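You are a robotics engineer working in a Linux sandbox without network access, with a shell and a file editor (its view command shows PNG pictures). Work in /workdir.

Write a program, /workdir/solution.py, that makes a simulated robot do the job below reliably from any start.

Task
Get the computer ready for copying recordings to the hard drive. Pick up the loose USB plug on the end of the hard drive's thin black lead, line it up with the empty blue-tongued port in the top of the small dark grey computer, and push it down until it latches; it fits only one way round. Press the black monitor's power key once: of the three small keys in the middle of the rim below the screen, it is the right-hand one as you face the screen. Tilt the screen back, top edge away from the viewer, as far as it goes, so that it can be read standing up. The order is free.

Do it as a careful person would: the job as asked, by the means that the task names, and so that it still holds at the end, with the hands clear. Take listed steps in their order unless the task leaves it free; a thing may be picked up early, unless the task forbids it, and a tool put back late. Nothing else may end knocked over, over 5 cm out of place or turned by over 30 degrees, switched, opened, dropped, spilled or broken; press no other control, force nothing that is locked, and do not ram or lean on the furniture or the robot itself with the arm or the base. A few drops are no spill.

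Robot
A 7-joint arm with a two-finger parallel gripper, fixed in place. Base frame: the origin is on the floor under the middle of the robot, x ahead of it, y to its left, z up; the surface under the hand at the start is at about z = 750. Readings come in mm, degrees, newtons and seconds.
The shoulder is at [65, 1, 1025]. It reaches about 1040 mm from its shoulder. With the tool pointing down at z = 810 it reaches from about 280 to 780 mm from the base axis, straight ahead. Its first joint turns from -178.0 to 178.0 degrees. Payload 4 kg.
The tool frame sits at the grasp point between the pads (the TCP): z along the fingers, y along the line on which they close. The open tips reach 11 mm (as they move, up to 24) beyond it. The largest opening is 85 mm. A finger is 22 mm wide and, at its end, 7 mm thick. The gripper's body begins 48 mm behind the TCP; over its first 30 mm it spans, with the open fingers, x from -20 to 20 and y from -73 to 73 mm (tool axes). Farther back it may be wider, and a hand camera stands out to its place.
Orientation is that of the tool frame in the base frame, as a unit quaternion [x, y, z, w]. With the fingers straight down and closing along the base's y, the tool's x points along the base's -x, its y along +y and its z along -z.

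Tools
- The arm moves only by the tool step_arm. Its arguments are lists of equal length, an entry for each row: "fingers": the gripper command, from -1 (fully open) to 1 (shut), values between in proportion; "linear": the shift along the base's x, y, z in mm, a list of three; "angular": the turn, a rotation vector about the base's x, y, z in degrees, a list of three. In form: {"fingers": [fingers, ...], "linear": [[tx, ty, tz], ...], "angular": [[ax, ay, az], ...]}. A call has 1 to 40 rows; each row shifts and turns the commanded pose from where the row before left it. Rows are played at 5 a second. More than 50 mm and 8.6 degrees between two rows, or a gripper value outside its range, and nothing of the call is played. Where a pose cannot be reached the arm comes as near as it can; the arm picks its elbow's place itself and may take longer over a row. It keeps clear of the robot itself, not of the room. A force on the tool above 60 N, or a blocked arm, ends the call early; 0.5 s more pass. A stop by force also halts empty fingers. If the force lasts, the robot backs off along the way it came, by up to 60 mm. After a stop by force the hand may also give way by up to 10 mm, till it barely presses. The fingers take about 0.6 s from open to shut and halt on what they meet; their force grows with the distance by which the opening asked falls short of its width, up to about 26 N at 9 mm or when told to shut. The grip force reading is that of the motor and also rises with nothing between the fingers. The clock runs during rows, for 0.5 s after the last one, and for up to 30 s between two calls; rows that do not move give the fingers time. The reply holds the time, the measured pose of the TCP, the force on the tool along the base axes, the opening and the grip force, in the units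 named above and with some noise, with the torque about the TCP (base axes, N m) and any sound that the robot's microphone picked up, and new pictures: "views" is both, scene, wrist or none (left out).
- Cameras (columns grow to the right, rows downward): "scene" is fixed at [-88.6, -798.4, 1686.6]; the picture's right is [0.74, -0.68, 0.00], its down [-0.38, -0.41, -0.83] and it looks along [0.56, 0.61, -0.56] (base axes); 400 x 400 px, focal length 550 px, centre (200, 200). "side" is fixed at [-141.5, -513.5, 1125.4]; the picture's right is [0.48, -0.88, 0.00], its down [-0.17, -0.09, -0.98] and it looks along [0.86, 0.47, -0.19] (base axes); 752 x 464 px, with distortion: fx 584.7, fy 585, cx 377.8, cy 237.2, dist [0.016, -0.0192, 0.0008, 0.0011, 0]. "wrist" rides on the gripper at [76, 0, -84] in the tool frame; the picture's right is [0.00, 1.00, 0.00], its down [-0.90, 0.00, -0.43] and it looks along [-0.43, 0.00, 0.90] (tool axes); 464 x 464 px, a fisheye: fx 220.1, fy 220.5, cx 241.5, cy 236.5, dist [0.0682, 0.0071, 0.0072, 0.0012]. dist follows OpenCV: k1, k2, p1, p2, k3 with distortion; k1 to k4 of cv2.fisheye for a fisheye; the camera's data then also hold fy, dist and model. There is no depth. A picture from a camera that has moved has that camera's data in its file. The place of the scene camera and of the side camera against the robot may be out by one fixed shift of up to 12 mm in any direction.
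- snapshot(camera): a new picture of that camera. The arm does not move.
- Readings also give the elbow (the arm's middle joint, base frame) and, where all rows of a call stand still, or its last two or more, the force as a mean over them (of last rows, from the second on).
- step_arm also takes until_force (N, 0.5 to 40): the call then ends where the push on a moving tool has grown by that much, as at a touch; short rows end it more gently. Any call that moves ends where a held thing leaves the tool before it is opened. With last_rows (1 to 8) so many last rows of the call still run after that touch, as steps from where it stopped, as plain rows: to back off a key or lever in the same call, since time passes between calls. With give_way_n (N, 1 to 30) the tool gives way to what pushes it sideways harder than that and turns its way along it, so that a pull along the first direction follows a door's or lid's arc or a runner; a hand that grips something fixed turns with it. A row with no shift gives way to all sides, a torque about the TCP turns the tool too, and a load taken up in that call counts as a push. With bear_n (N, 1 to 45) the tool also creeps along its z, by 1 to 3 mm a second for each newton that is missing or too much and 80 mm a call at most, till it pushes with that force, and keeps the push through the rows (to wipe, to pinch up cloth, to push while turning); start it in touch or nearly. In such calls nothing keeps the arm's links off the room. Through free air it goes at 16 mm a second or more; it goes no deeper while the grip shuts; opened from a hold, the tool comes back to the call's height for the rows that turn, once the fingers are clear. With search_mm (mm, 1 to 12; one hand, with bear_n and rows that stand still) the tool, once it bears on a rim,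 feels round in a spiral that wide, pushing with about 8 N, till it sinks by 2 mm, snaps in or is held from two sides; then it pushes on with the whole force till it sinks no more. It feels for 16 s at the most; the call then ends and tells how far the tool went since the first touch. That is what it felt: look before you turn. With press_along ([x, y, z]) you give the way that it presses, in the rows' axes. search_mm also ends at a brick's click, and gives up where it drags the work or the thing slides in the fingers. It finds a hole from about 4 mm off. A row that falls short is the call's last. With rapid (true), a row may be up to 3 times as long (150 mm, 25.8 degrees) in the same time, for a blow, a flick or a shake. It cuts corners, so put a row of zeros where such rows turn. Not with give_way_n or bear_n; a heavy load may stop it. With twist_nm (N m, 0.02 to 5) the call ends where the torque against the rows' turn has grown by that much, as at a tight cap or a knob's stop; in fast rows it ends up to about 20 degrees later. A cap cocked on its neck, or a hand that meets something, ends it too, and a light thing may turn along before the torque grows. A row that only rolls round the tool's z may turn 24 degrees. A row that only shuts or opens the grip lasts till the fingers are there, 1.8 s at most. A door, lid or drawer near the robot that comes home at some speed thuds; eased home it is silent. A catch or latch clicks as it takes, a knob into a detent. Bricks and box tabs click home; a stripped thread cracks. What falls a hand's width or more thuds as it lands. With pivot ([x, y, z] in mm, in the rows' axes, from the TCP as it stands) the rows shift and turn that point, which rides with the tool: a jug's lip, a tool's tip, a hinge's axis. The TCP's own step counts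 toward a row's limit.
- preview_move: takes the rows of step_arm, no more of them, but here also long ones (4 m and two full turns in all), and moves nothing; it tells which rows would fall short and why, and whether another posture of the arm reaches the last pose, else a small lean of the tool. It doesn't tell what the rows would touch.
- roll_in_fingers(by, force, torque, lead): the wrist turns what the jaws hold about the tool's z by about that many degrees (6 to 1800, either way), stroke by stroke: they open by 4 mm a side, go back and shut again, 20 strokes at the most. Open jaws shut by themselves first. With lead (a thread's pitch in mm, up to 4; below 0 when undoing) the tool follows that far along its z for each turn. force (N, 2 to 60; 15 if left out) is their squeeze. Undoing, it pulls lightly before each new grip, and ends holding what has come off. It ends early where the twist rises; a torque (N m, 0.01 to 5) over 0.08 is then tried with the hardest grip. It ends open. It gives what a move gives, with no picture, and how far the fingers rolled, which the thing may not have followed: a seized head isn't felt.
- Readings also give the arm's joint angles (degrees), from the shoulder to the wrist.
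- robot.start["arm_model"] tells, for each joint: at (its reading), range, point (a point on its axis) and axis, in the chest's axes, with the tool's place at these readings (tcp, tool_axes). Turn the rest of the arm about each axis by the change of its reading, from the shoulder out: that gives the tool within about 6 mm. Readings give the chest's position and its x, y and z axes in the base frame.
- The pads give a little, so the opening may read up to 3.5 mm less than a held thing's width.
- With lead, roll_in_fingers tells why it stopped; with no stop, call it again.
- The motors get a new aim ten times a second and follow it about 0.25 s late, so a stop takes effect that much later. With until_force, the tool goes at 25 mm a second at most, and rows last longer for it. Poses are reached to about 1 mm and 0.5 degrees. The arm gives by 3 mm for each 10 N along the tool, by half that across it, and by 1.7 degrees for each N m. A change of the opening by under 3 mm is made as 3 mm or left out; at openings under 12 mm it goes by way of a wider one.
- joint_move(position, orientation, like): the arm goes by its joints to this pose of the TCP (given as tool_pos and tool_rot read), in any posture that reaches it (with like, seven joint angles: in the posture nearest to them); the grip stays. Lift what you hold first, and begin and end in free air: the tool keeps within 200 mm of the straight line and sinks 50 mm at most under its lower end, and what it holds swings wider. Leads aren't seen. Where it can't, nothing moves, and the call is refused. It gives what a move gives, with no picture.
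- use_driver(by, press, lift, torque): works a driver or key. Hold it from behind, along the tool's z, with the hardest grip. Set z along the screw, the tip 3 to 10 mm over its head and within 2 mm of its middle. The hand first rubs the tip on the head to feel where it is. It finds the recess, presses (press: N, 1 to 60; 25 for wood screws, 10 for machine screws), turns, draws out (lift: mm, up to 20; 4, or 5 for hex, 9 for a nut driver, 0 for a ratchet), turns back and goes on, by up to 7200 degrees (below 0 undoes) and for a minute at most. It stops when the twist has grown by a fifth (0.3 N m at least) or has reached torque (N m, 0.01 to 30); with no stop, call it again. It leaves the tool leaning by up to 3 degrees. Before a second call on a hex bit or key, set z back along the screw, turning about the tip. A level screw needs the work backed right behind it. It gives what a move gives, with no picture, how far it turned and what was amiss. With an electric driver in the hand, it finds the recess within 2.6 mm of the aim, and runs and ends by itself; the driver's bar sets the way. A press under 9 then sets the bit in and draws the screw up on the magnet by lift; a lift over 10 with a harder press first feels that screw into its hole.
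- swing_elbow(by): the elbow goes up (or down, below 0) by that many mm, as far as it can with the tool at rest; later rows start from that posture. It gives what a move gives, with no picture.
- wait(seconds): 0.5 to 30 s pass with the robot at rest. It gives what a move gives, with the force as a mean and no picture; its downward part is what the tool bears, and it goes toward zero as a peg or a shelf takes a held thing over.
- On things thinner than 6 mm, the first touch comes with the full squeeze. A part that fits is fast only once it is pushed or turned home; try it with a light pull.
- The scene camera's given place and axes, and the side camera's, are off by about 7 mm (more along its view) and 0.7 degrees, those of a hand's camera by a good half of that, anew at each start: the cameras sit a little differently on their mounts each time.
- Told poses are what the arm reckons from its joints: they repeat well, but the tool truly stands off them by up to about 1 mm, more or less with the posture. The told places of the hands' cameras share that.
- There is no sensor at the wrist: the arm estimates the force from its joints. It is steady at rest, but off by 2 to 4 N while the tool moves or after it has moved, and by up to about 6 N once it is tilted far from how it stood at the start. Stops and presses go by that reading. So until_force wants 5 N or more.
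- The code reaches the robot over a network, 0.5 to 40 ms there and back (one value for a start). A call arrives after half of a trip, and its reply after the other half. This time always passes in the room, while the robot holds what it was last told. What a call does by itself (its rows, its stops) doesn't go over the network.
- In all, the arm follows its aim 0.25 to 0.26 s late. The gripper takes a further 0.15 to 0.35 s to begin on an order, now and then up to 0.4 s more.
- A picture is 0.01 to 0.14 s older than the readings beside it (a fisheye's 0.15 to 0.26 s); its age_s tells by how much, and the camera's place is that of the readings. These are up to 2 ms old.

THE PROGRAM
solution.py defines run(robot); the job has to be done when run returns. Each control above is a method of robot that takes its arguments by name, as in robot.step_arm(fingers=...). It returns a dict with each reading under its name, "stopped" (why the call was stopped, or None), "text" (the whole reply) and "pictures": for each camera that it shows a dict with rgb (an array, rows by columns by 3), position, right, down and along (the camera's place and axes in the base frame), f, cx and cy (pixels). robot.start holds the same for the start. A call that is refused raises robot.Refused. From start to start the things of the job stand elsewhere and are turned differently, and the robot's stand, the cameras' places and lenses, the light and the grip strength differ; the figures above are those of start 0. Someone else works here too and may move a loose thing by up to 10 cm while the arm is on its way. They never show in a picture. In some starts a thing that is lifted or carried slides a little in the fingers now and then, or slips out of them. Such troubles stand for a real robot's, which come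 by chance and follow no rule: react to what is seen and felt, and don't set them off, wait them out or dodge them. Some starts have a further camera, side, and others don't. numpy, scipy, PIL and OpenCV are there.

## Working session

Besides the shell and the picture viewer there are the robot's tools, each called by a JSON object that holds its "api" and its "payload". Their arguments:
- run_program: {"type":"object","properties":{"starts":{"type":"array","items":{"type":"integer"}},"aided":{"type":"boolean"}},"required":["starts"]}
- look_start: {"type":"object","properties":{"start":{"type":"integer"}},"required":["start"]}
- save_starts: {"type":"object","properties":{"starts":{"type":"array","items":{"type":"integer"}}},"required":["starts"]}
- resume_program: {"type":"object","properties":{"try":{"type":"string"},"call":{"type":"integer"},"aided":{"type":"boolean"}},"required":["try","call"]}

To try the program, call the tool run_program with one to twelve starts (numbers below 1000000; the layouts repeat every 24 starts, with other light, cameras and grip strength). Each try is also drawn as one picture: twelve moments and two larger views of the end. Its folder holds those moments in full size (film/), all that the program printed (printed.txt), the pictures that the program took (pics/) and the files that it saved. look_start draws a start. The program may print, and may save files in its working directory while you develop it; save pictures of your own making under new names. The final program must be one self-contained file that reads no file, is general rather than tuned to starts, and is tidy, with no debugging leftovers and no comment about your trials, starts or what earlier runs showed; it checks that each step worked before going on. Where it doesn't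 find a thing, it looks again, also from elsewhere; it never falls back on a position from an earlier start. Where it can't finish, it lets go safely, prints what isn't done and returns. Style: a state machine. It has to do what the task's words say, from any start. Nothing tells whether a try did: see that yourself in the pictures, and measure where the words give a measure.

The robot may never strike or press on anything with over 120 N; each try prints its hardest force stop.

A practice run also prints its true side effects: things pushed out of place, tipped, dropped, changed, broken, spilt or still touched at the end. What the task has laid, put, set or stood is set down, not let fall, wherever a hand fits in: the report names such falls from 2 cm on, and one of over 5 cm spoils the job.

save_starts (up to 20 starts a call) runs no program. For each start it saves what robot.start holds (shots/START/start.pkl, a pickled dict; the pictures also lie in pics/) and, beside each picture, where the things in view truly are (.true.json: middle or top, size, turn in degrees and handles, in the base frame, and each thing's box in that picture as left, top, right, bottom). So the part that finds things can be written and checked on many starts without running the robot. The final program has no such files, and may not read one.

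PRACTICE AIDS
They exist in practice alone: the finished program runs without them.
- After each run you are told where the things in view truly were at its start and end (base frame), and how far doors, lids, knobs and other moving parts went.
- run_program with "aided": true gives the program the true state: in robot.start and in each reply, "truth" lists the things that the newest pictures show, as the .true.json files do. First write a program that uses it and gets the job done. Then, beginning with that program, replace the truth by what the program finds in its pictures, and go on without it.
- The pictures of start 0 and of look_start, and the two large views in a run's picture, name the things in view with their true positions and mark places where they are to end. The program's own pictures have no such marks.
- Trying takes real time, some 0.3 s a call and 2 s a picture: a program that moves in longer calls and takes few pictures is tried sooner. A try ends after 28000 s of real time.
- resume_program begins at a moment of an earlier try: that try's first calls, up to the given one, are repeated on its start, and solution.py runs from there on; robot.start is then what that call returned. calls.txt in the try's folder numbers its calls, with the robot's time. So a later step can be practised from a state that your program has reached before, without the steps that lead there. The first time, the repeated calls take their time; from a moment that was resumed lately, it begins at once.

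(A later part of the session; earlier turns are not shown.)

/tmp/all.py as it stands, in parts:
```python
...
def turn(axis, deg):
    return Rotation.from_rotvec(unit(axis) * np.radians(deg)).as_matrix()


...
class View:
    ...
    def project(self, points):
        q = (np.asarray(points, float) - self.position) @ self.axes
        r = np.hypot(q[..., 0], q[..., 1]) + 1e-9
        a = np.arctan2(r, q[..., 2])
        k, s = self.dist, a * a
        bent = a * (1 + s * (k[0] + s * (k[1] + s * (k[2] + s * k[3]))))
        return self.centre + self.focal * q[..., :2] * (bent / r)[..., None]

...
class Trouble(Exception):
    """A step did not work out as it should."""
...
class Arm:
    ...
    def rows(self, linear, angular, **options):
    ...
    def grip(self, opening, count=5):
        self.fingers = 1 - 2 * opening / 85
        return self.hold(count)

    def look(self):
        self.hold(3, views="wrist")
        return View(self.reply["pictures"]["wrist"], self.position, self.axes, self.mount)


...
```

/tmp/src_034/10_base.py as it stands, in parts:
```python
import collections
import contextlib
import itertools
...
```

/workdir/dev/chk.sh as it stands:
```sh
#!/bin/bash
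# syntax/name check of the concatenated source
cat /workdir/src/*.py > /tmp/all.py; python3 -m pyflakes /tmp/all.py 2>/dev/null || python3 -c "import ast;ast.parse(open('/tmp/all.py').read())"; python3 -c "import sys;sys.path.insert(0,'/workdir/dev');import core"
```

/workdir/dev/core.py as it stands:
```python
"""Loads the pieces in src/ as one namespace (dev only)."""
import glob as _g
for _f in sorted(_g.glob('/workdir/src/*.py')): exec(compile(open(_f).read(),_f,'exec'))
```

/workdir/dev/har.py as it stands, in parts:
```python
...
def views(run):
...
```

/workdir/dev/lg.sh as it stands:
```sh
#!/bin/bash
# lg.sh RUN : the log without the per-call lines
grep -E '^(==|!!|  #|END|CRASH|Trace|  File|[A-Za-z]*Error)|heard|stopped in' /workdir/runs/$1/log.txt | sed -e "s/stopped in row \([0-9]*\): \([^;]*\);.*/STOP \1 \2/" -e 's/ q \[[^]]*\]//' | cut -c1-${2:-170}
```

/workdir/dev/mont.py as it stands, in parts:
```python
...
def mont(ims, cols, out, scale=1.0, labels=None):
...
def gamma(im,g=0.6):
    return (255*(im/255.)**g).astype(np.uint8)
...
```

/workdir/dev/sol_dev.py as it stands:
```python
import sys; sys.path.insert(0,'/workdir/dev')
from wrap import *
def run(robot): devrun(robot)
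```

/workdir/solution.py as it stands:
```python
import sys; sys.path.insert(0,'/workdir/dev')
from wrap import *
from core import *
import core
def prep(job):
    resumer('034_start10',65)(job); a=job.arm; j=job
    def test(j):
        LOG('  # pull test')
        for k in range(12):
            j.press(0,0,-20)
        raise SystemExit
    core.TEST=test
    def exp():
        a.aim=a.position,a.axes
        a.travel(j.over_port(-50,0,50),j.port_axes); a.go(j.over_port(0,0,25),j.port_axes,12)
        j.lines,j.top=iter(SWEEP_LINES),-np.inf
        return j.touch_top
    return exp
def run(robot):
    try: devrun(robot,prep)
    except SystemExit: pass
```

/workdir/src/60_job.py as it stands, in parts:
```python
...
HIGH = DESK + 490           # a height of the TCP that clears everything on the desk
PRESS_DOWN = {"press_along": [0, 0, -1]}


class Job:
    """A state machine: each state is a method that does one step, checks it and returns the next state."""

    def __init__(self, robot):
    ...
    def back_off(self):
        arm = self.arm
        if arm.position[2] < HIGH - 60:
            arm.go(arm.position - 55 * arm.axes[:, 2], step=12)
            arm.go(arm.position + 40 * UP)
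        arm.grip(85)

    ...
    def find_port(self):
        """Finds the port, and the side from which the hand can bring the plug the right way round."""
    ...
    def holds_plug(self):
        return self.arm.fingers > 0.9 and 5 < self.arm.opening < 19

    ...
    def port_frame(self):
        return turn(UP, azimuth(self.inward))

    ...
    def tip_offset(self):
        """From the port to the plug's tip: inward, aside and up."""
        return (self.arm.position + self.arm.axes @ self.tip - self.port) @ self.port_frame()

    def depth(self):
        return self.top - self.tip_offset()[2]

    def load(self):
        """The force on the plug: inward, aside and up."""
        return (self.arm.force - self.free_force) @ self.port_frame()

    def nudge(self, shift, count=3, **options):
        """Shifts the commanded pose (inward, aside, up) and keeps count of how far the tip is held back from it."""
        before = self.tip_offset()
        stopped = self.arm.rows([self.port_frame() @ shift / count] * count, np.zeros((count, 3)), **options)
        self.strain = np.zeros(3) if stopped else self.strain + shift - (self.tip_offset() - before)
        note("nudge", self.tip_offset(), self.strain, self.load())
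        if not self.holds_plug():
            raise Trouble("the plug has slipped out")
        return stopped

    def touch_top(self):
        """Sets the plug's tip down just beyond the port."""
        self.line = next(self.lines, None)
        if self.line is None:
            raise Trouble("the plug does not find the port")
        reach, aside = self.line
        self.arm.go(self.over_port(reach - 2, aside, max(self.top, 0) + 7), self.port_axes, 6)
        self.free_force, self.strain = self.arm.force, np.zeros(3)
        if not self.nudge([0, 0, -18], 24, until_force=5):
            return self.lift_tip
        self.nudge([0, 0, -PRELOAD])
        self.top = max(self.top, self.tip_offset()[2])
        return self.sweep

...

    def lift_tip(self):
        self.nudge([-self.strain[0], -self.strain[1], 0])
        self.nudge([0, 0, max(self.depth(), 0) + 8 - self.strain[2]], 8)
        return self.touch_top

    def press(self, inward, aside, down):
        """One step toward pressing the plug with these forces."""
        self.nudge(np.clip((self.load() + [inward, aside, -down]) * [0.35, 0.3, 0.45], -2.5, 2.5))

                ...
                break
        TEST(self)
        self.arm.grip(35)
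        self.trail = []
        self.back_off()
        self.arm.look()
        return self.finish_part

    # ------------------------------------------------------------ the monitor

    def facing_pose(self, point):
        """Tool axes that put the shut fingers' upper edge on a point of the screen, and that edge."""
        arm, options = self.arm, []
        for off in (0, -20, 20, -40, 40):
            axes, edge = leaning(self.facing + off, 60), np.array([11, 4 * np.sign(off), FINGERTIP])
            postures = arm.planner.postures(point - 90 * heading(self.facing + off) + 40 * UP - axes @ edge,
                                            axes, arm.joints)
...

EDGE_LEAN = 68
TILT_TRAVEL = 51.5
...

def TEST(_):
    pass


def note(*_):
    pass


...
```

{"api": "resume_program", "payload": {"try": "034_start10", "call": 63, "aided": true}}

```text
start 10: the program ran to its end; ended at 193 s after 50 calls; force stops 0; side effects: usb plug is still touched; drive lead is still touched; picture: runs/038_start10/film.png
truly, at the start (base frame, mm): hard drive plug middle [442.0, -159.0, 757.0], turned 33.0 degrees; small computer middle [933.0, 89.0, 815.0], turned 179.0 degrees; monitor power key middle [621.0, -348.0, 820.0], slid to -0.0 (shut 0.0, open 1.0); monitor screen middle [636.0, -334.0, 962.0], turned to 0.0 degrees (shut -15.0, open 4.0); tuner display middle [516.0, -295.0, 800.0], turned to -0.0 degrees (shut -150.0, open 150.0); monitor dimmer key middle [599.0, -312.0, 820.0], slid to -0.0 (shut 0.0, open 1.0); pliers handle middle [433.0, -278.0, 758.0], turned to -0.0 degrees (shut 0.0, open 62.0); clip tuner middle [513.0, -304.0, 774.0], turned -26.0 degrees; side cutting pliers middle [352.0, -279.0, 757.0], turned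 -90.0 degrees; mahogany ukulele c string tuning peg middle [460.0, -318.0, 768.0], turned to -0.0 degrees (shut 0.0, open 360.0); mahogany ukulele g string tuning peg middle [445.0, -349.0, 776.0], turned to -0.0 degrees (shut 0.0, open 360.0); medium white string offcut middle [422.0, -297.0, 752.0]; monitor brighter key middle [610.0, -330.0, 820.0], slid to -0.0 (shut 0.0, open 1.0); long white string offcut middle [314.0, -342.0, 754.0]; medium white string offcut middle [336.0, -358.0, 756.0]; hard drive lead middle [540.0, -27.0, 753.0]
truly, at the end (base frame, mm): hard drive plug middle [959.0, 158.0, 891.0], turned 180.0 degrees; small computer middle [933.0, 89.0, 815.0], turned 179.0 degrees; monitor power key middle [621.0, -348.0, 820.0], slid to -0.0 (shut 0.0, open 1.0); monitor screen middle [636.0, -334.0, 962.0], turned to 0.0 degrees (shut -15.0, open 4.0); hard drive lead middle [832.0, 118.0, 846.0]; video plug middle [861.0, 30.0, 895.0], turned 179.0 degrees; computer plug middle [1018.0, -60.0, 880.0], turned -90.0 degrees; stubby screwdriver middle [925.0, 370.0, 766.0], turned -65.0 degrees; computer cord middle [954.0, -79.0, 781.0]; capo lever middle [739.0, 265.0, 755.0], turned to 0.0 degrees (shut 0.0, open -24.0); ukulele capo middle [732.0, 292.0, 755.0], turned -90.0 degrees; external hard drive middle [736.0, 10.0, 758.0], turned -141.0 degrees; wax tin lid middle [785.0, 435.0, 768.0], turned -90.0 degrees; wax tin middle [785.0, 435.0, 760.0], turned -90.0 degrees; monitor plug middle [1018.0, -180.0, 880.0], turned -90.0 degrees; monitor video lead middle [835.0, -158.0, 792.0]
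truly, parts that move: monitor power key slides from 0 (shut) to 1 (open) mm: -0 at the start, -0 to -0 on the way, -0 at the end; monitor screen turns from -15 (shut) to 4 (open) degrees: 0 at the start, 0 to 0 on the way, 0 at the end; tuner display turns from -150 (shut) to 150 (open) degrees: -0 at the start, -0 to -0 on the way, -0 at the end; monitor dimmer key slides from 0 (shut) to 1 (open) mm: -0 at the start, -0 to -0 on the way, -0 at the end; pliers handle turns from 0 (shut) to 62 (open) degrees: -0 at the start, -0 to -0 on the way, -0 at the end; mahogany ukulele c string tuning peg turns from 0 (shut) to 360 (open) degrees: -0 at the start, -0 to -0 on the way, -0 at the end; mahogany ukulele g string tuning peg turns from 0 (shut) to 360 (open) degrees: -0 at the start, -0 to -0 on the way, -0 at the end; monitor brighter key slides from 0 (shut) to 1 (open) mm: -0 at the start, -0 to -0 on the way, -0 at the end
```

```bash
cd /workdir && dev/lg.sh 038_start10 130 | tail -n +14 | head -70
```

```text
  # nudge [-4.1 -0.3 -2.5] [-1.5  0.6 -0. ] [ 0.7 -0.2  1.2]
== start_in call 14
  # nudge [-4.1 -0.3 -2.6] [-1.2  0.5 -2.5] [-1.8 -0.6  2.8]
  # nudge [-4.  -0.3 -2.9] [-2.   0.4 -4. ] [-2.4 -1.   4. ]
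  # nudge [-4.  -0.3 -3.3] [-2.8  0.1 -5. ] [-0.9 -0.9  4.3]
  # nudge [-4.1 -0.3 -3.4] [-2.  -0.3 -6.1] [-0.7 -0.3  4.9]
  # nudge [-4.  -0.3 -3.7] [-3.3 -0.4 -6.8] [-0.8 -0.4  5.4]
  # nudge [-4.1 -0.3 -3.7] [-3.6  0.4 -7.4] [ 0.9 -0.8  5.2]
  # nudge [-4.1 -0.3 -3.8] [-3.3 -0.7 -8.2] [ 0.9 -0.1  5.9]
  # nudge [-4.   0.  -5.5] [-1.3 -1.  -6.9] [-3.  -0.1  6.2]
== push_home call 22
  # nudge [-3.8  0.  -5.8] [-2.5 -1.  -9.2] [-4.  -0.2  7.7]
  # nudge [-3.8  0.  -5.8] [ -3.9  -1.1 -11.7] [-0.7  0.3  8.1]
  # nudge [-4.  -0.1 -6.1] [ -3.9  -0.9 -13.9] [-1.4  0.1  9.6]
  # nudge [-3.9 -0.2 -6.9] [ -4.6  -0.8 -15.6] [-0.1  0.1 10.9]
  # nudge [-3.8 -0.2 -7.1] [ -4.7  -0.7 -17.9] [-0.8 -0.  12.4]
  # nudge [-3.9 -0.1 -7.1] [ -4.9  -0.9 -20.4] [-1.6  0.1 13.9]
  # nudge [-3.8 -0.  -7.5] [ -5.6  -0.9 -22.4] [-2.   0.5 15.6]
30 step_ 171.2 [936.9, 158.2, 901.7] F [-2.1, 3.5, 14.7] o 8.1 26.0  ['heard: snap'] 
  # nudge [ -3.7  -0.3 -11.3] [ -6.4  -0.5 -21.2] [-0.1  0.5 14.8]
== let_go call 30
  # nudge [ -3.6  -0.3 -11.2] [ -6.5  -0.3 -18.8] [ 1.   0.7 13.3]
  # nudge [ -3.6  -0.3 -11.2] [ -6.1  -0.1 -16.3] [ 2.6  0.9 10.9]
  # nudge [ -3.7  -0.3 -11.3] [ -5.1   0.1 -13.7] [0.7 0.3 9.9]
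  # nudge [ -3.7  -0.2 -11.3] [ -4.9   0.1 -11.2] [1.4 0.3 8.3]
  # nudge [ -3.7  -0.3 -11.3] [-4.4  0.3 -8.7] [2.8 0.5 5.9]
  # nudge [ -3.7   0.  -11.4] [-3.4  0.2 -6. ] [1.5 0.5 4.9]
  # nudge [ -3.8   0.1 -11.5] [-2.8  0.3 -3.5] [0.7 0.2 3.7]
  # nudge [ -3.8   0.  -11.5] [-2.5  0.4 -0.9] [2.  0.3 1.4]
  # pull test
  # nudge [ -3.8   0.  -11.5] [-1.8  0.5  1.5] [ 2.9  0.6 -0.2]
  # nudge [ -3.9   0.1 -11.5] [-0.8  0.6  4.1] [ 0.3  0.9 -4.2]
  # nudge [ -3.9   0.1 -11.3] [-0.6  0.9  6.4] [-0.7 -0.3 -7.7]
  # nudge [ -3.9   0.1 -11.3] [-0.9  0.8  8.9] [ 0.8  0.7 -7.7]
  # nudge [ -3.9   0.1 -11.4] [-0.6  1.  11.4] [ 1.  -0.1 -7.9]
  # nudge [ -3.9   0.2 -11.3] [-0.3  0.9 13.9] [ 1.7  0.  -7.9]
  # nudge [ -3.9   0.2 -11.3] [ 0.3  0.9 16.3] [-0.2 -0.2 -7.7]
  # nudge [ -3.9   0.  -11.3] [ 0.3  1.  18.9] [ 0.5  0.3 -7.7]
  # nudge [ -3.9   0.1 -11.4] [ 0.5  1.  21.4] [ 1.1  0.6 -7.9]
  # nudge [ -3.9   0.1 -11.3] [ 0.9  1.2 23.8] [ 1.6  0.8 -8. ]
  # nudge [ -4.    0.  -11.4] [ 1.5  1.5 26.4] [ 1.7  0.  -8.1]
  # nudge [ -4.1  -0.1 -11.3] [ 2.2  1.7 28.9] [-0.2 -0.4 -7.7]
```

```bash
cd /workdir
python3 - <<'E'
def sub(path,a,b,cnt=1):
    s=open(path).read(); assert a in s,(path,a[:60]); open(path,'w').write(s.replace(a,b,cnt))
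J='src/60_job.py'
s=open(J).read()
i=s.index('    def nudge('); k=s.index('    def touch_top')
s=s[:i]+'''    def nudge(self, shift, count=3, pitch=0, **options):
        """Shifts the aim of the plug's tip (inward, aside, up), and counts how far the tip lags behind that aim."""
        arm, axes, before = self.arm, self.port_frame(), self.tip_offset()
        stopped = arm.rows([axes @ shift / count] * count, [axes[:, 1] * pitch / count] * count,
                           pivot=(arm.axes @ self.tip).tolist(), **options)
        self.strain = np.zeros(3) if stopped else self.strain + shift - (self.tip_offset() - before)
        note("nudge", self.tip_offset(), self.strain, self.load(), pitch or "")
        if not self.holds_plug():
            raise Trouble("the plug has slipped out")
        return stopped

'''+s[k:]
i=s.index('    def lift_tip('); k=s.index('    # ------------------------------------------------------------ the monitor')
s=s[:i]+'''    def press(self, inward, aside, down, pitch=0):
        """One step toward pressing the plug with these forces."""
        self.nudge(np.clip((self.load() + [inward, aside, -down]) * [0.35, 0.3, 0.45], -2.5, 2.5), pitch=pitch)

    def ease_off(self):
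        for _ in range(16):
            self.press(0, 0, -2)
            if self.load()[2] < 2:
                break

    def lift_tip(self):
        self.ease_off()
        self.nudge([0, 0, max(self.depth(), 0) + 8], 8)
        return self.touch_top

    def start_in(self):
        """Eases the tip into the port's mouth with a light push."""
        for inward, aside in [(0, 0)] * 4 + [(3, 0), (-3, 0), (0, 3), (0, -3), (5, 0), (-5, 0), (0, 0), (0, 0)]:
            self.press(inward, aside, 10)
            if self.depth() > 4.5:
                return self.push_home
        return self.lift_tip

    def push_home(self):
        """Pushes firmly until the plug latches; a plug that sticks is rocked about its tip."""
        self.arm.heard, way = "", -np.sign(self.tip_offset()[0] + 2)
        for pitch in [0] * 12 + [2 * way] * 5 + [-2 * way] * 9 + [2 * way] * 4:
            self.press(0, 0, 26, pitch)
            if "snap" in self.arm.heard:
                return self.let_go
        self.ease_off()
        raise Trouble("the plug does not latch")

    def let_go(self):
        self.ease_off()
        self.arm.grip(35)
        self.trail = []
        self.back_off()
        self.arm.look()
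        return self.finish_part

'''+s[k:]
s=s.replace('''

def TEST(_):
    pass''','')
open(J,'w').write(s)
E
dev/chk.sh; cp dev/sol_dev.py solution.py
cat > dev/lg.sh <<'E'
#!/bin/bash
# lg.sh RUN [width] : the log without the per-call lines
grep -E '^(==|!!|  #|END|CRASH|Trace|  File|[A-Za-z]*Error)|heard|stopped in' /workdir/runs/$1/log.txt | sed -e "s/stopped in row \([0-9]*\): \([^;]*\);.*/STOP \1/" -e 's/ q \[[^]]*\]//' -e 's/  */ /g' -e 's/\[ /[/g' | cut -c1-${2:-150}
E
cat > dev/st.sh <<'E'
#!/bin/bash
# st.sh RUN... : states and troubles on one line
for r in "$@"; do echo -n "$r: "; grep -E '^(==|!!|END|CRASH|[A-Za-z]*Error)' /workdir/runs/$r/log.txt | grep -v -E 'next_part|finish_part' | sed -e 's/== \(.*\) call \(.*\)/\1@\2/' | cut -c1-90 | tr '\n' ' '; echo; done
E
chmod +x dev/st.sh
```

```text
(no output)
```

{"api": "run_program", "payload": {"starts": [2], "aided": true}}

```text
start 2: the program ran to its end; ended at 294 s after 157 calls; force stops 0; side effects: none; picture: runs/039_start2/film.png
truly, at the start (base frame, mm): hard drive plug middle [442.0, -159.0, 757.0], turned 33.0 degrees; small computer middle [887.0, 132.0, 815.0], turned -98.0 degrees; monitor power key middle [621.0, -348.0, 820.0], slid to -0.0 (shut 0.0, open 1.0); monitor screen middle [636.0, -334.0, 962.0], turned to 0.0 degrees (shut -15.0, open 4.0); hard drive lead middle [540.0, -27.0, 753.0]; spruce ukulele e string tuning peg middle [548.0, 339.0, 765.0], turned to 0.0 degrees (shut 0.0, open 360.0)
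truly, at the end (base frame, mm): hard drive plug middle [821.0, 166.0, 891.0], turned -97.0 degrees; small computer middle [887.0, 132.0, 815.0], turned -98.0 degrees; monitor power key middle [602.0, -361.0, 836.0], slid to -0.0 (shut 0.0, open 1.0); monitor screen middle [648.0, -328.0, 968.0], turned to -15.0 degrees (shut -15.0, open 4.0)
truly, parts that move: monitor power key slides from 0 (shut) to 1 (open) mm: -0 at the start, -0 to -0 on the way, -0 at the end; monitor screen turns from -15 (shut) to 4 (open) degrees: 0 at the start, -15 to 1 on the way, -15 at the end; spruce ukulele e string tuning peg turns from 0 (shut) to 360 (open) degrees: 0 at the start, 0 to 0 on the way, 0 at the end; computer power button slides from 0 (shut) to 2 (open) mm: -0 at the start, -0 to -0 on the way, -0 at the end; capo lever turns from 0 (shut) to -24 (open) degrees: 0 at the start, 0 to 0 on the way, 0 at the end; spruce ukulele c string tuning peg turns from 0 (shut) to 360 (open) degrees: -0 at the start, -0 to -0 on the way, -0 at the end; spruce ukulele g string tuning peg turns from 0 (shut) to 360 (open) degrees: -0 at the start, -0 to -0 on the way, -0 at the end; pliers handle turns from 0 (shut) to 62 (open) degrees: -0 at the start, -0 to -0 on the way, -0 at the end
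END []
```

```bash
cd /workdir && dev/st.sh 039_start2
```

```text
039_start2: survey@0 find_port@11 seek_plug@19 choose_spot@28 shift_plug@33 view_plug@51 grip_width@55 bring_plug@66 touch_top@74 sweep@77 start_in@84 push_home@88 let_go@94 find_key@105 press_key@116 push_screen@126 check_screen@150 withdraw@156 END [] 
```

```bash
cd /workdir && dev/lg.sh 039_start2 120 | sed -n '/touch_top/,$p' | grep -v '^==' | head -75
```

```text
76 step_ 162.9 [810.0, 166.5, 909.3] F [0.0, -0.7, 0.7] o 15.2 25.2 STOP 18
 # nudge [6.9 -0.4 -0.5] [0. 0. 0.] [0.4 -0.5 0.8] 
 # nudge [7.1 0.2 -0.7] [-0.2 -0.6 -2.9] [-0.9 -0.8 4.2] 
 # nudge [6.9 0. -0.7] [-1.6 -0.5 -3. ] [2. -0.2 3.4] 
 # nudge [5.3 -0.2 -0.7] [-1.6 -0.3 -3. ] [2.8 -0.6 3.3] 
 # nudge [4.3 -0.3 -0.7] [-2.2 -0.1 -3. ] [3.3 -0.9 3.1] 
 # nudge [3.2 -0. -0.7] [-2.7 -0.3 -3. ] [3.8 -0.8 3.1] 
 # nudge [1.5 0.1 -0.8] [-2.6 -0.3 -2.9] [3.7 -0.6 3.8] 
 # nudge [-0.1 0.5 -0.6] [-2.6 -0.8 -3.2] [3.5 -0.5 3.8] 
 # nudge [-2.1 0.3 -3.3] [-2.2 -0.9 -0.3] [4.1 -0.5 2. ] 
 # nudge [-2. 0.4 -3.8] [-0.9 -1.1 -2.3] [0.5 -1.4 4.6] 
 # nudge [-2. 0.6 -4.5] [-0.6 -1.7 -4. ] [-1.5 -0.9 6. ] 
 # nudge [-2.2 0.5 -4.8] [-1. -1.9 -5.6] [1.3 -0.1 6.1] 
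 # nudge [-2.1 0.3 -6.5] [-0.7 -1.7 -5.6] [-1.5 -1.4 6.9] 
 # nudge [-2. 0.2 -6.8] [-1.3 -2.1 -7.8] [-0.8 -0.7 9. ] 
 # nudge [-2.1 0.2 -7.1] [-1.4 -2.2 -10. ] [-1.6 -0.8 10.2] 
 # nudge [-2.1 0.2 -7.4] [-2.1 -2.5 -12.1] [-1. -0.1 12.3] 
 # nudge [-2. 0.6 -8.2] [-2.5 -2.9 -13.9] [-0.3 -0.4 14.3] 
 # nudge [-2.1 0.5 -8.7] [-2.5 -2.9 -15.9] [-2.7 -0.6 16.6] 
94 step_ 182.7 [800.9, 168.3, 896.8] F [-0.9, -0.6, 14.2] o 14.8 25.1 ['heard: snap'] 
 # nudge [-1.9 0.3 -12.7] [-3.6 -3. -14.4] [-0.5 -0.5 14.3] 
 # nudge [-2. 0.3 -12.7] [-3.8 -3.1 -11.9] [2.3 1.1 12. ] 
 # nudge [-2. 0.3 -12.8] [-2.9 -2.7 -9.3] [1.3 0.3 10.4] 
 # nudge [-2. 0.3 -12.8] [-2.5 -2.7 -6.8] [2.7 0.6 7.1] 
 # nudge [-2.1 0.3 -12.7] [-1.4 -2.5 -4.4] [0.3 0.2 5.7] 
 # nudge [-2.1 0.4 -12.7] [-1.3 -2.5 -1.9] [1.2 0.4 3.7] 
 # nudge [-2. 0.2 -12.8] [-1. -2.2 0.7] [2.3 2.2 0.7] 
 # plug [821.0, 166.0, 891.0] [868.0, 914.0] in tool [-48.2 -2.4 75.8]
 # plug [821.0, 166.0, 891.0] [868.0, 914.0] in tool [-125.9 -348.7 394.1]
 # plug [821.0, 166.0, 891.0] [868.0, 914.0] in tool [-304.4 -682.1 184.5]
 # find_top 0.54 [632.5 -342. 1115. ] 30.25
 # find_top 0.47 [630.5 -341.5 1115. ] 30.5
 # plug [821.0, 166.0, 891.0] [868.0, 914.0] in tool [302.3 -340.6 443.2]
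 # find_lamp [621.2 -346.9 825. ]
119 step_ 228.5 [590.1, -368.5, 824.0] F [0.7, 1.3, -0.7] o 0.0 19.8 ['heard: click'] 
 # plug [821.0, 166.0, 891.0] [868.0, 914.0] in tool [303.3 -341.7 441.6]
 # find_lamp None
 # tilt -6.56 -0.98 1104.38
 # tilt -4.05 4.71 1104.68
 # tilt -0.64 8.43 1105.88
 # tilt 5.04 8.16 1106.88
 # tilt 11.11 9.17 1107.48
 # tilt 17.53 7.62 1107.98
 # tilt 24.08 6.88 1108.08
 # tilt 29.64 6.54 1108.58
 # tilt 35.25 6.45 1108.78
 # tilt 37.91 7.58 1108.68
 # tilt 40.39 6.83 1108.68
 # tilt 43.45 6.37 1108.88
 # tilt 46.14 5.97 1108.88
 # tilt 48.52 5.92 1108.88
 # tilt 49.86 6.47 1108.78
 # tilt 50.5 10.19 1109.08
 # plug [821.0, 166.0, 891.0] [868.0, 914.0] in tool [-126.6 -348. 394.7]
 # plug [821.0, 166.0, 891.0] [868.0, 914.0] in tool [-303.5 -683.1 181.1]
 # find_top 0.42 [675.9 -311.2 1115. ] 30.5
 # find_top 0.38 [675.7 -307.9 1115. ] 31.0
 # tilted 54.34
END []
```

View /workdir/runs/039_start2/film.png

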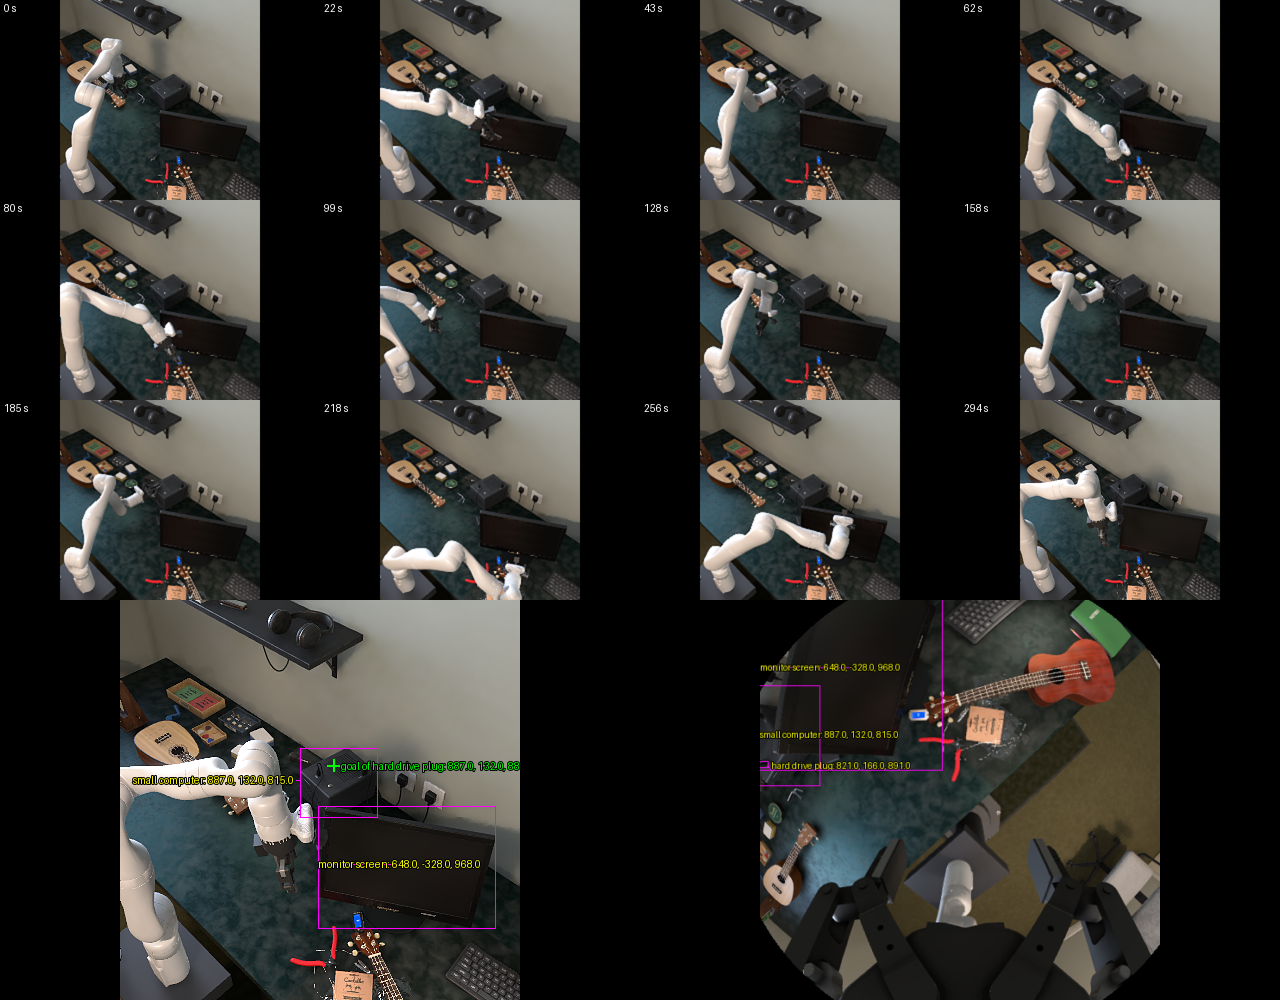

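```bash
cd /workdir
python3 - <<'E'
J='src/60_job.py'; s=open(J).read()
i=s.index('EDGE_LEAN = 68'); k=s.index('def note(')
s=s[:i]+s[k:]
s=s.replace('''PRESS_DOWN = {"press_along": [0, 0, -1]}
''','''PRESS_DOWN = {"press_along": [0, 0, -1]}
EDGE_LEAN = 68              # the hand's lean at the port when it holds the plug by its faces
PRELOAD = 3.0               # how far below the computer's top the tip is aimed while it feels for the port
SWEEP_LINES = [(9, 0), (14, 1.1), (14, -1.1), (16, 0), (14, 2.2), (14, -2.2)]   # half length, offset to the side
TILT_TRAVEL = 51.5          # how far the screen's top edge moves from upright to its stop
''')
open(J,'w').write(s)
B='src/10_base.py'; s=open(B).read().replace('import collections\n',''); open(B,'w').write(s)
open('src/00_doc.py','w').write('''"""Plugs the hard drive into the computer, presses the monitor's power key and tilts the screen back.

Everything is found with the hand camera. The plug is first laid on a bare spot and gripped anew, so that it
points down when the hand reaches out to the port; the last millimetres to the port are felt, not seen.
Lengths are in mm, angles in degrees and forces in N.
"""
''')
open('dev/build.py','w').write('''import glob,re,ast
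s=''.join(open(f).read() for f in sorted(glob.glob('/workdir/src/*.py')))
s=re.sub(r'def note\\(\\*_\\):\\n    pass\\n\\n\\n','',s)
s=re.sub(r'(?m)^ *note\\(.*\\)\\n','',s)
ast.parse(s); assert 'note(' not in s
open('/workdir/solution.py','w').write(s); print(len(s.splitlines()),'lines; longest',max(map(len,s.splitlines())))
''')
E
dev/chk.sh; python3 dev/build.py; cp dev/sol_dev.py solution.py
```

```text
1109 lines; longest 120
```

{"api": "run_program", "payload": {"starts": [0,3,10,12], "aided": true}}

```text
start 0: the program ran to its end; ended at 274 s after 145 calls; force stops 0; side effects: none; picture: runs/040_start0/film.png
truly, at the start (base frame, mm): hard drive plug middle [442.0, -159.0, 757.0], turned 33.0 degrees; small computer middle [878.0, 175.0, 815.0], turned 172.0 degrees; monitor power key middle [621.0, -348.0, 820.0], slid to -0.0 (shut 0.0, open 1.0); monitor screen middle [636.0, -334.0, 962.0], turned to 0.0 degrees (shut -15.0, open 4.0)
truly, at the end (base frame, mm): hard drive plug middle [914.0, 240.0, 892.0], turned 172.0 degrees; small computer middle [878.0, 175.0, 815.0], turned 172.0 degrees; monitor power key middle [602.0, -360.0, 836.0], slid to -0.0 (shut 0.0, open 1.0); monitor screen middle [649.0, -327.0, 968.0], turned to -15.0 degrees (shut -15.0, open 4.0)
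truly, parts that move: monitor power key slides from 0 (shut) to 1 (open) mm: -0 at the start, -0 to -0 on the way, -0 at the end; monitor screen turns from -15 (shut) to 4 (open) degrees: 0 at the start, -15 to 2 on the way, -15 at the end; tuner display turns from -150 (shut) to 150 (open) degrees: -0 at the start, -0 to -0 on the way, -0 at the end; tuner power button slides from 0 (shut) to 1 (open) mm: -0 at the start, -0 to -0 on the way, -0 at the end; monitor dimmer key slides from 0 (shut) to 1 (open) mm: -0 at the start, -0 to -0 on the way, -0 at the end; computer power button slides from 0 (shut) to 2 (open) mm: -0 at the start, -0 to -0 on the way, -0 at the end; capo lever turns from 0 (shut) to -24 (open) degrees: 0 at the start, 0 to 0 on the way, 0 at the end; spruce ukulele c string tuning peg turns from 0 (shut) to 360 (open) degrees: -0 at the start, -0 to -0 on the way, -0 at the end
END []

start 3: the program ran to its end; ended at 296 s after 156 calls; force stops 0; side effects: none; picture: runs/040_start3/film.png
truly, at the start (base frame, mm): hard drive plug middle [442.0, -159.0, 757.0], turned 33.0 degrees; small computer middle [881.0, 111.0, 815.0], turned -98.0 degrees; monitor power key middle [621.0, -348.0, 820.0], slid to -0.0 (shut 0.0, open 1.0); monitor screen middle [636.0, -334.0, 962.0], turned to 0.0 degrees (shut -15.0, open 4.0); hard drive lead middle [540.0, -27.0, 753.0]
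truly, at the end (base frame, mm): hard drive plug middle [816.0, 146.0, 891.0], turned -97.0 degrees; small computer middle [881.0, 111.0, 815.0], turned -98.0 degrees; monitor power key middle [602.0, -360.0, 836.0], slid to -0.0 (shut 0.0, open 1.0); monitor screen middle [649.0, -327.0, 968.0], turned to -15.0 degrees (shut -15.0, open 4.0)
truly, parts that move: monitor power key slides from 0 (shut) to 1 (open) mm: -0 at the start, -0 to -0 on the way, -0 at the end; monitor screen turns from -15 (shut) to 4 (open) degrees: 0 at the start, -15 to 2.1 on the way, -15 at the end; computer power button slides from 0 (shut) to 2 (open) mm: -0 at the start, -0 to -0 on the way, -0 at the end; capo lever turns from 0 (shut) to -24 (open) degrees: 0 at the start, 0 to 0 on the way, 0 at the end; pliers handle turns from 0 (shut) to 62 (open) degrees: -0 at the start, -0 to -0 on the way, -0 at the end; tuner display turns from -150 (shut) to 150 (open) degrees: -0 at the start, -0 to -0 on the way, -0 at the end; mahogany ukulele c string tuning peg turns from 0 (shut) to 360 (open) degrees: -0 at the start, -0 to -0 on the way, -0 at the end; mahogany ukulele g string tuning peg turns from 0 (shut) to 360 (open) degrees: -0 at the start, -0 to -0 on the way, -0 at the end
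END []

start 10: the program ran to its end; ended at 272 s after 148 calls; force stops 0; side effects: none; picture: runs/040_start10/film.png
truly, at the start (base frame, mm): hard drive plug middle [442.0, -159.0, 757.0], turned 33.0 degrees; small computer middle [933.0, 89.0, 815.0], turned 179.0 degrees; monitor power key middle [621.0, -348.0, 820.0], slid to -0.0 (shut 0.0, open 1.0); monitor screen middle [636.0, -334.0, 962.0], turned to 0.0 degrees (shut -15.0, open 4.0); tuner display middle [516.0, -295.0, 800.0], turned to -0.0 degrees (shut -150.0, open 150.0); monitor dimmer key middle [599.0, -312.0, 820.0], slid to -0.0 (shut 0.0, open 1.0); pliers handle middle [433.0, -278.0, 758.0], turned to -0.0 degrees (shut 0.0, open 62.0); clip tuner middle [513.0, -304.0, 774.0], turned -26.0 degrees; side cutting pliers middle [352.0, -279.0, 757.0], turned -90.0 degrees; mahogany ukulele c string tuning peg middle [460.0, -318.0, 768.0], turned to -0.0 degrees (shut 0.0, open 360.0); mahogany ukulele g string tuning peg middle [445.0, -349.0, 776.0], turned to -0.0 degrees (shut 0.0, open 360.0); medium white string offcut middle [422.0, -297.0, 752.0]; monitor brighter key middle [610.0, -330.0, 820.0], slid to -0.0 (shut 0.0, open 1.0); long white string offcut middle [314.0, -342.0, 754.0]; medium white string offcut middle [336.0, -358.0, 756.0]; hard drive lead middle [540.0, -27.0, 753.0]
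truly, at the end (base frame, mm): hard drive plug middle [959.0, 158.0, 891.0], turned 179.0 degrees; small computer middle [933.0, 89.0, 815.0], turned 179.0 degrees; monitor power key middle [602.0, -360.0, 836.0], slid to -0.0 (shut 0.0, open 1.0); monitor screen middle [648.0, -327.0, 968.0], turned to -15.0 degrees (shut -15.0, open 4.0)
truly, parts that move: monitor power key slides from 0 (shut) to 1 (open) mm: -0 at the start, -0 to -0 on the way, -0 at the end; monitor screen turns from -15 (shut) to 4 (open) degrees: 0 at the start, -15 to 2 on the way, -15 at the end; tuner display turns from -150 (shut) to 150 (open) degrees: -0 at the start, -0 to -0 on the way, -0 at the end; monitor dimmer key slides from 0 (shut) to 1 (open) mm: -0 at the start, -0 to -0 on the way, -0 at the end; pliers handle turns from 0 (shut) to 62 (open) degrees: -0 at the start, -0 to -0 on the way, -0 at the end; mahogany ukulele c string tuning peg turns from 0 (shut) to 360 (open) degrees: -0 at the start, -0 to -0 on the way, -0 at the end; mahogany ukulele g string tuning peg turns from 0 (shut) to 360 (open) degrees: -0 at the start, -0 to -0 on the way, -0 at the end; monitor brighter key slides from 0 (shut) to 1 (open) mm: -0 at the start, -0 to -0 on the way, -0 at the end
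END []

start 12: the program ran to its end; ended at 419 s after 216 calls; force stops 0; side effects: none; picture: runs/040_start12/film.png
truly, at the start (base frame, mm): hard drive plug middle [236.0, -460.0, 757.0], turned -12.0 degrees; small computer middle [670.0, -479.0, 815.0], turned -123.0 degrees; monitor power key middle [228.0, -721.0, 820.0], slid to -0.0 (shut 0.0, open 1.0); monitor screen middle [249.0, -721.0, 962.0], turned to 0.0 degrees (shut -15.0, open 4.0); side cutting pliers middle [88.0, -482.0, 757.0], turned -135.0 degrees; long white string offcut middle [16.0, -499.0, 754.0]; medium white string offcut middle [20.0, -526.0, 756.0]; torn plain string sleeve middle [-50.0, -542.0, 752.0], its own corners [[-62.0, -480.0, 752.0], [-113.0, -548.0, 752.0], [-57.0, -609.0, 752.0], [21.0, -535.0, 752.0]], 100% lying open; thin old black string middle [-36.0, -584.0, 757.0]; mahogany ukulele g string tuning peg middle [104.0, -596.0, 776.0], turned to -0.0 degrees (shut 0.0, open 360.0); opened string packet middle [2.0, -587.0, 755.0], turned -97.0 degrees; pliers handle middle [145.0, -538.0, 758.0], turned to -0.0 degrees (shut 0.0, open 62.0); medium white string offcut middle [124.0, -544.0, 752.0]; felt pick middle [-126.0, -552.0, 754.0], turned -135.0 degrees; string packet flap middle [53.0, -593.0, 756.0], turned to 0.0 degrees (shut 0.0, open 88.0); peach-dot string sleeve middle [-42.0, -591.0, 752.0], its own corners [[-52.0, -524.0, 752.0], [-109.0, -603.0, 752.0], [-32.0, -660.0, 752.0], [26.0, -578.0, 752.0]], 100% lying open
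truly, at the end (base frame, mm): hard drive plug middle [624.0, -420.0, 891.0], turned -122.0 degrees; small computer middle [670.0, -479.0, 815.0], turned -123.0 degrees; monitor power key middle [206.0, -716.0, 836.0], slid to -0.0 (shut 0.0, open 1.0); monitor screen middle [263.0, -726.0, 968.0], turned to -15.0 degrees (shut -15.0, open 4.0)
truly, parts that move: monitor power key slides from 0 (shut) to 1 (open) mm: -0 at the start, -0 to -0 on the way, -0 at the end; monitor screen turns from -15 (shut) to 4 (open) degrees: 0 at the start, -15 to 1.2 on the way, -15 at the end; mahogany ukulele g string tuning peg turns from 0 (shut) to 360 (open) degrees: -0 at the start, -0 to -0 on the way, -0 at the end; pliers handle turns from 0 (shut) to 62 (open) degrees: -0 at the start, -0 to -0 on the way, -0 at the end; string packet flap turns from 0 (shut) to 88 (open) degrees: 0 at the start, 0 to 0 on the way, 0 at the end; computer power button slides from 0 (shut) to 2 (open) mm: -0 at the start, -0 to -0 on the way, -0 at the end; spruce ukulele c string tuning peg turns from 0 (shut) to 360 (open) degrees: -0 at the start, -0 to -0 on the way, -0 at the end; spruce ukulele e string tuning peg turns from 0 (shut) to 360 (open) degrees: 0 at the start, 0 to 0 on the way, 0 at the end
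check_screen the monitor is not in sight
survey the monitor is not in sight
check_screen the monitor is not in sight
END ['the screen is not tilted back']
```

```bash
cd /workdir && dev/st.sh $(cd runs; ls -d 040_*)
```

```text
040_start0: survey@0 find_port@11 seek_plug@19 choose_spot@27 shift_plug@32 view_plug@51 grip_faces@54 bring_plug@58 touch_top@65 sweep@68 start_in@73 push_home@76 let_go@84 find_key@96 press_key@105 push_screen@114 check_screen@138 withdraw@144 END [] 
040_start10: survey@0 find_port@11 seek_plug@18 choose_spot@27 shift_plug@32 view_plug@51 grip_faces@54 bring_plug@58 touch_top@65 sweep@68 start_in@75 push_home@79 let_go@87 find_key@100 press_key@109 push_screen@118 check_screen@141 withdraw@147 END [] 
040_start12: survey@0 find_port@10 seek_plug@18 choose_spot@27 shift_plug@31 view_plug@49 grip_width@52 bring_plug@63 touch_top@71 sweep@74 start_in@81 push_home@84 let_go@90 find_key@101 press_key@113 push_screen@122 check_screen@147 !! check_screen the monitor is not in sight recover@152 survey@154 !! survey the monitor is not in sight recover@166 survey@168 push_screen@183 check_screen@208 !! check_screen the monitor is not in sight recover@213 withdraw@215 END ['the screen is not tilted back'] 
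040_start3: survey@0 find_port@11 seek_plug@19 choose_spot@28 shift_plug@33 view_plug@51 grip_width@55 bring_plug@66 touch_top@74 sweep@77 start_in@84 push_home@87 let_go@93 find_key@105 press_key@115 push_screen@124 check_screen@149 withdraw@155 END [] 
```

```bash
cd /workdir && python3 - <<'E'
import sys; sys.path.insert(0,'dev')
from har import *; from mont import *
import core,cv2,geo
from core import *
ims=[]
for r in ['039_start2','040_start0','040_start10','040_start12']:
    vs=views(r); v=[v for v in vs if v.tag=='let_go'][0]; c=v.T['small computer']; p=np.array(c['centre'])+65*UP+turn(UP,c['yaw'])@PORT_FROM_MIDDLE
    u,w=np.rint(v.project(p)).astype(int); ims.append(gamma(v.rgb[w-70:w+30,u-50:u+50,::-1],.6))
    v0=[v for v in vs if v.tag=='find_port'][1]
    print(r,[round(float(find_port(x,p,[c['yaw']],6,m,.5)[0]),2) for x in (v0,v) for m in (PORT_MARKS,PORT_MARKS[:1],PORT_MARKS[1:])])
mont(ims,4,'view/a.png',2.5)
E
for r in 040_start0 040_start3 040_start10 040_start12; do dev/lg.sh $r | grep -B1 -E '== start_in' | head -1; dev/lg.sh $r | grep -E 'click|find_lamp|tilted'| cut -c1-100;  dev/lg.sh $r | grep -E '# tilt ' | awk '{printf "%.0f:%.1f ",$3,$4}'; echo; done
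```

```text
039_start2 [0.94, 0.93, 0.95, 0.71, 0.59, 0.89]
040_start0 [0.96, 0.97, 0.94, 0.72, 0.57, 0.94]
040_start10 [0.96, 0.97, 0.94, 0.79, 0.76, 0.93]
040_start12 [0.95, 0.95, 0.96, 0.7, 0.58, 0.86]
 # nudge [0.8 -0.3 -1.7] [-2.4 0.4 0. ] [2.5 -0.5 0.9] 
 # find_lamp [622. -347.5 825. ]
108 step_ 208.1 [591.6, -368.4, 823.7] F [0.6, 1.7, 1.1] o 0.0 19.1 ['heard: click, click, click, cl
 # find_lamp None
 # tilted 58.02
-9:3.9 -7:11.8 -1:10.9 6:10.5 11:9.0 17:7.0 23:8.2 29:8.6 36:6.4 38:6.6 42:5.1 44:7.3 46:7.2 48:6.7 51:6.2 52:8.9 54:10.6 
 # nudge [-1.6 0. -2. ] [-2.9 -0.3 -0.5] [6.7 0.7 0.3] 
 # find_lamp [621.7 -347. 825. ]
118 step_ 228.6 [590.9, -367.6, 823.7] F [1.3, -0.8, 0.5] o 0.0 28.1 ['heard: click, click, click'] 
 # find_lamp None
 # tilted 56.62
-9:6.4 -7:11.6 -1:12.8 5:13.2 11:11.3 17:10.8 24:10.0 30:9.2 35:9.5 38:9.3 40:8.3 43:11.4 46:9.0 48:9.7 48:11.8 50:12.1 53:12.3 55:14.7 
 # nudge [-3.8 -0.3 -2.6] [-0.3 0. 0. ] [-0.2 0.8 1. ] 
 # find_lamp [622.9 -346.1 825. ]
112 step_ 208.9 [591.2, -367.0, 823.5] F [-2.2, 4.0, -0.2] o 0.0 20.8 ['heard: click'] 
 # find_lamp [623.9 -345.2 825. ]
 # tilted 55.15
-10:5.5 -7:9.8 -1:10.0 5:9.4 11:9.3 17:9.5 23:9.2 29:9.2 36:8.7 38:8.5 40:9.3 44:7.9 46:7.8 48:9.4 48:12.2 
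 # nudge [-2.2 -0.3 -3. ] [-2.4 -0.2 -0.5] [3.1 1. 2. ] 
 # find_lamp [228.7 -720. 825. ]
116 step_ 230.7 [190.8, -712.3, 823.2] F [1.9, 0.7, 1.7] o 0.0 30.4 ['heard: click'] 
 # find_lamp None
END ['the screen is not tilted back']
-7:-1.9 -4:3.5 -1:9.0 5:8.1 11:8.0 17:7.0 22:7.9 29:7.2 35:5.8 37:6.0 40:6.9 42:6.5 46:6.9 48:5.8 50:5.6 51:9.2 52:11.2 -6:-1.2 -1:-1.1 5:-1.3 11:-1.3 17:-1.5 23:-1.6 29:-0.4 34:-1.8 37:-1.1 39:-1.2 42:-1.1 45:-1.2 47:-0.9 49:-1.3 52:-0.8 53:1.0 53:3.3 
```

View /workdir/view/a.png

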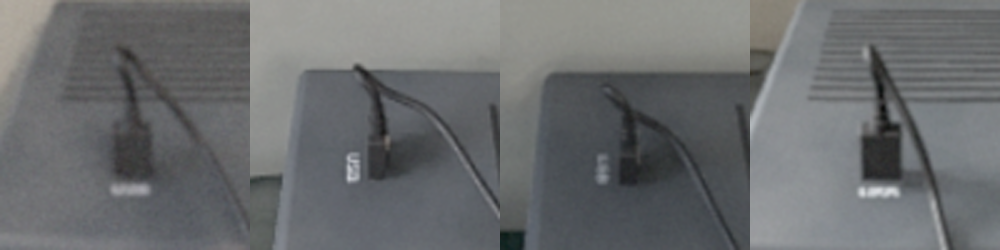

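```bash
cd /workdir && for r in 039_start2 040_start0 040_start3 040_start10 040_start12; do grep -E "click" runs/$r/log.txt | sed 's/.*\] *\[.heard/heard/'; done; grep -E "click" -B3 -A3 runs/029_start0/log.txt | cut -c1-150 | sed 's/ q \[[^]]*\]//' | head -20; python3 - <<'E'
import sys; sys.path.insert(0,'dev')
from har import *; from mont import *
from core import *
ims=[]
for tag in 'find_key','press_key':
  for r in ['039_start2','040_start0','040_start3','040_start10']:
    vs=views(r); v=[v for v in vs if v.tag==tag][-1]
    u,w=np.rint(v.project(np.array([621,-348,820.]))).astype(int); ims.append(gamma(v.rgb[w-45:w+25,u-70:u+40,::-1],.6))
mont(ims,4,'view/a.png',2.5)
E
```

```text
heard: click'] 
heard: click, click, click, click'] 
heard: click, click, click'] 
heard: click'] 
heard: click'] 
14 step_ 32.4 [586.4, -370.9, 822.0] F [-1.4, -0.4, -1.7] o 0.0 20.9   
15 step_ 33.5 [586.2, -370.8, 822.2] F [-1.5, -0.3, -1.6] o 0.0 20.9   PIC
    TRUTH {'name': 'monitor screen', 'centre': [636.0, -334.0, 962.0], 'moves': 'turns', 'axis': [0.51, -0.86, 0.0], 'pivot': [660.0, -320.0, 920.0], 
16 step_ 41.7 [593.8, -366.6, 822.7] F [-0.5, -1.3, -1.3] o 0.0 20.9  ['heard: click, click'] 
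E -6.16645766787217
17 step_ 42.8 [593.9, -366.6, 822.8] F [-0.5, -1.3, -1.2] o 0.0 21.2   PIC
    TRUTH {'name': 'monitor screen', 'centre': [636.0, -334.0, 962.0], 'moves': 'turns', 'axis': [0.51, -0.86, 0.0], 'pivot': [660.0, -320.0, 920.0], 
```

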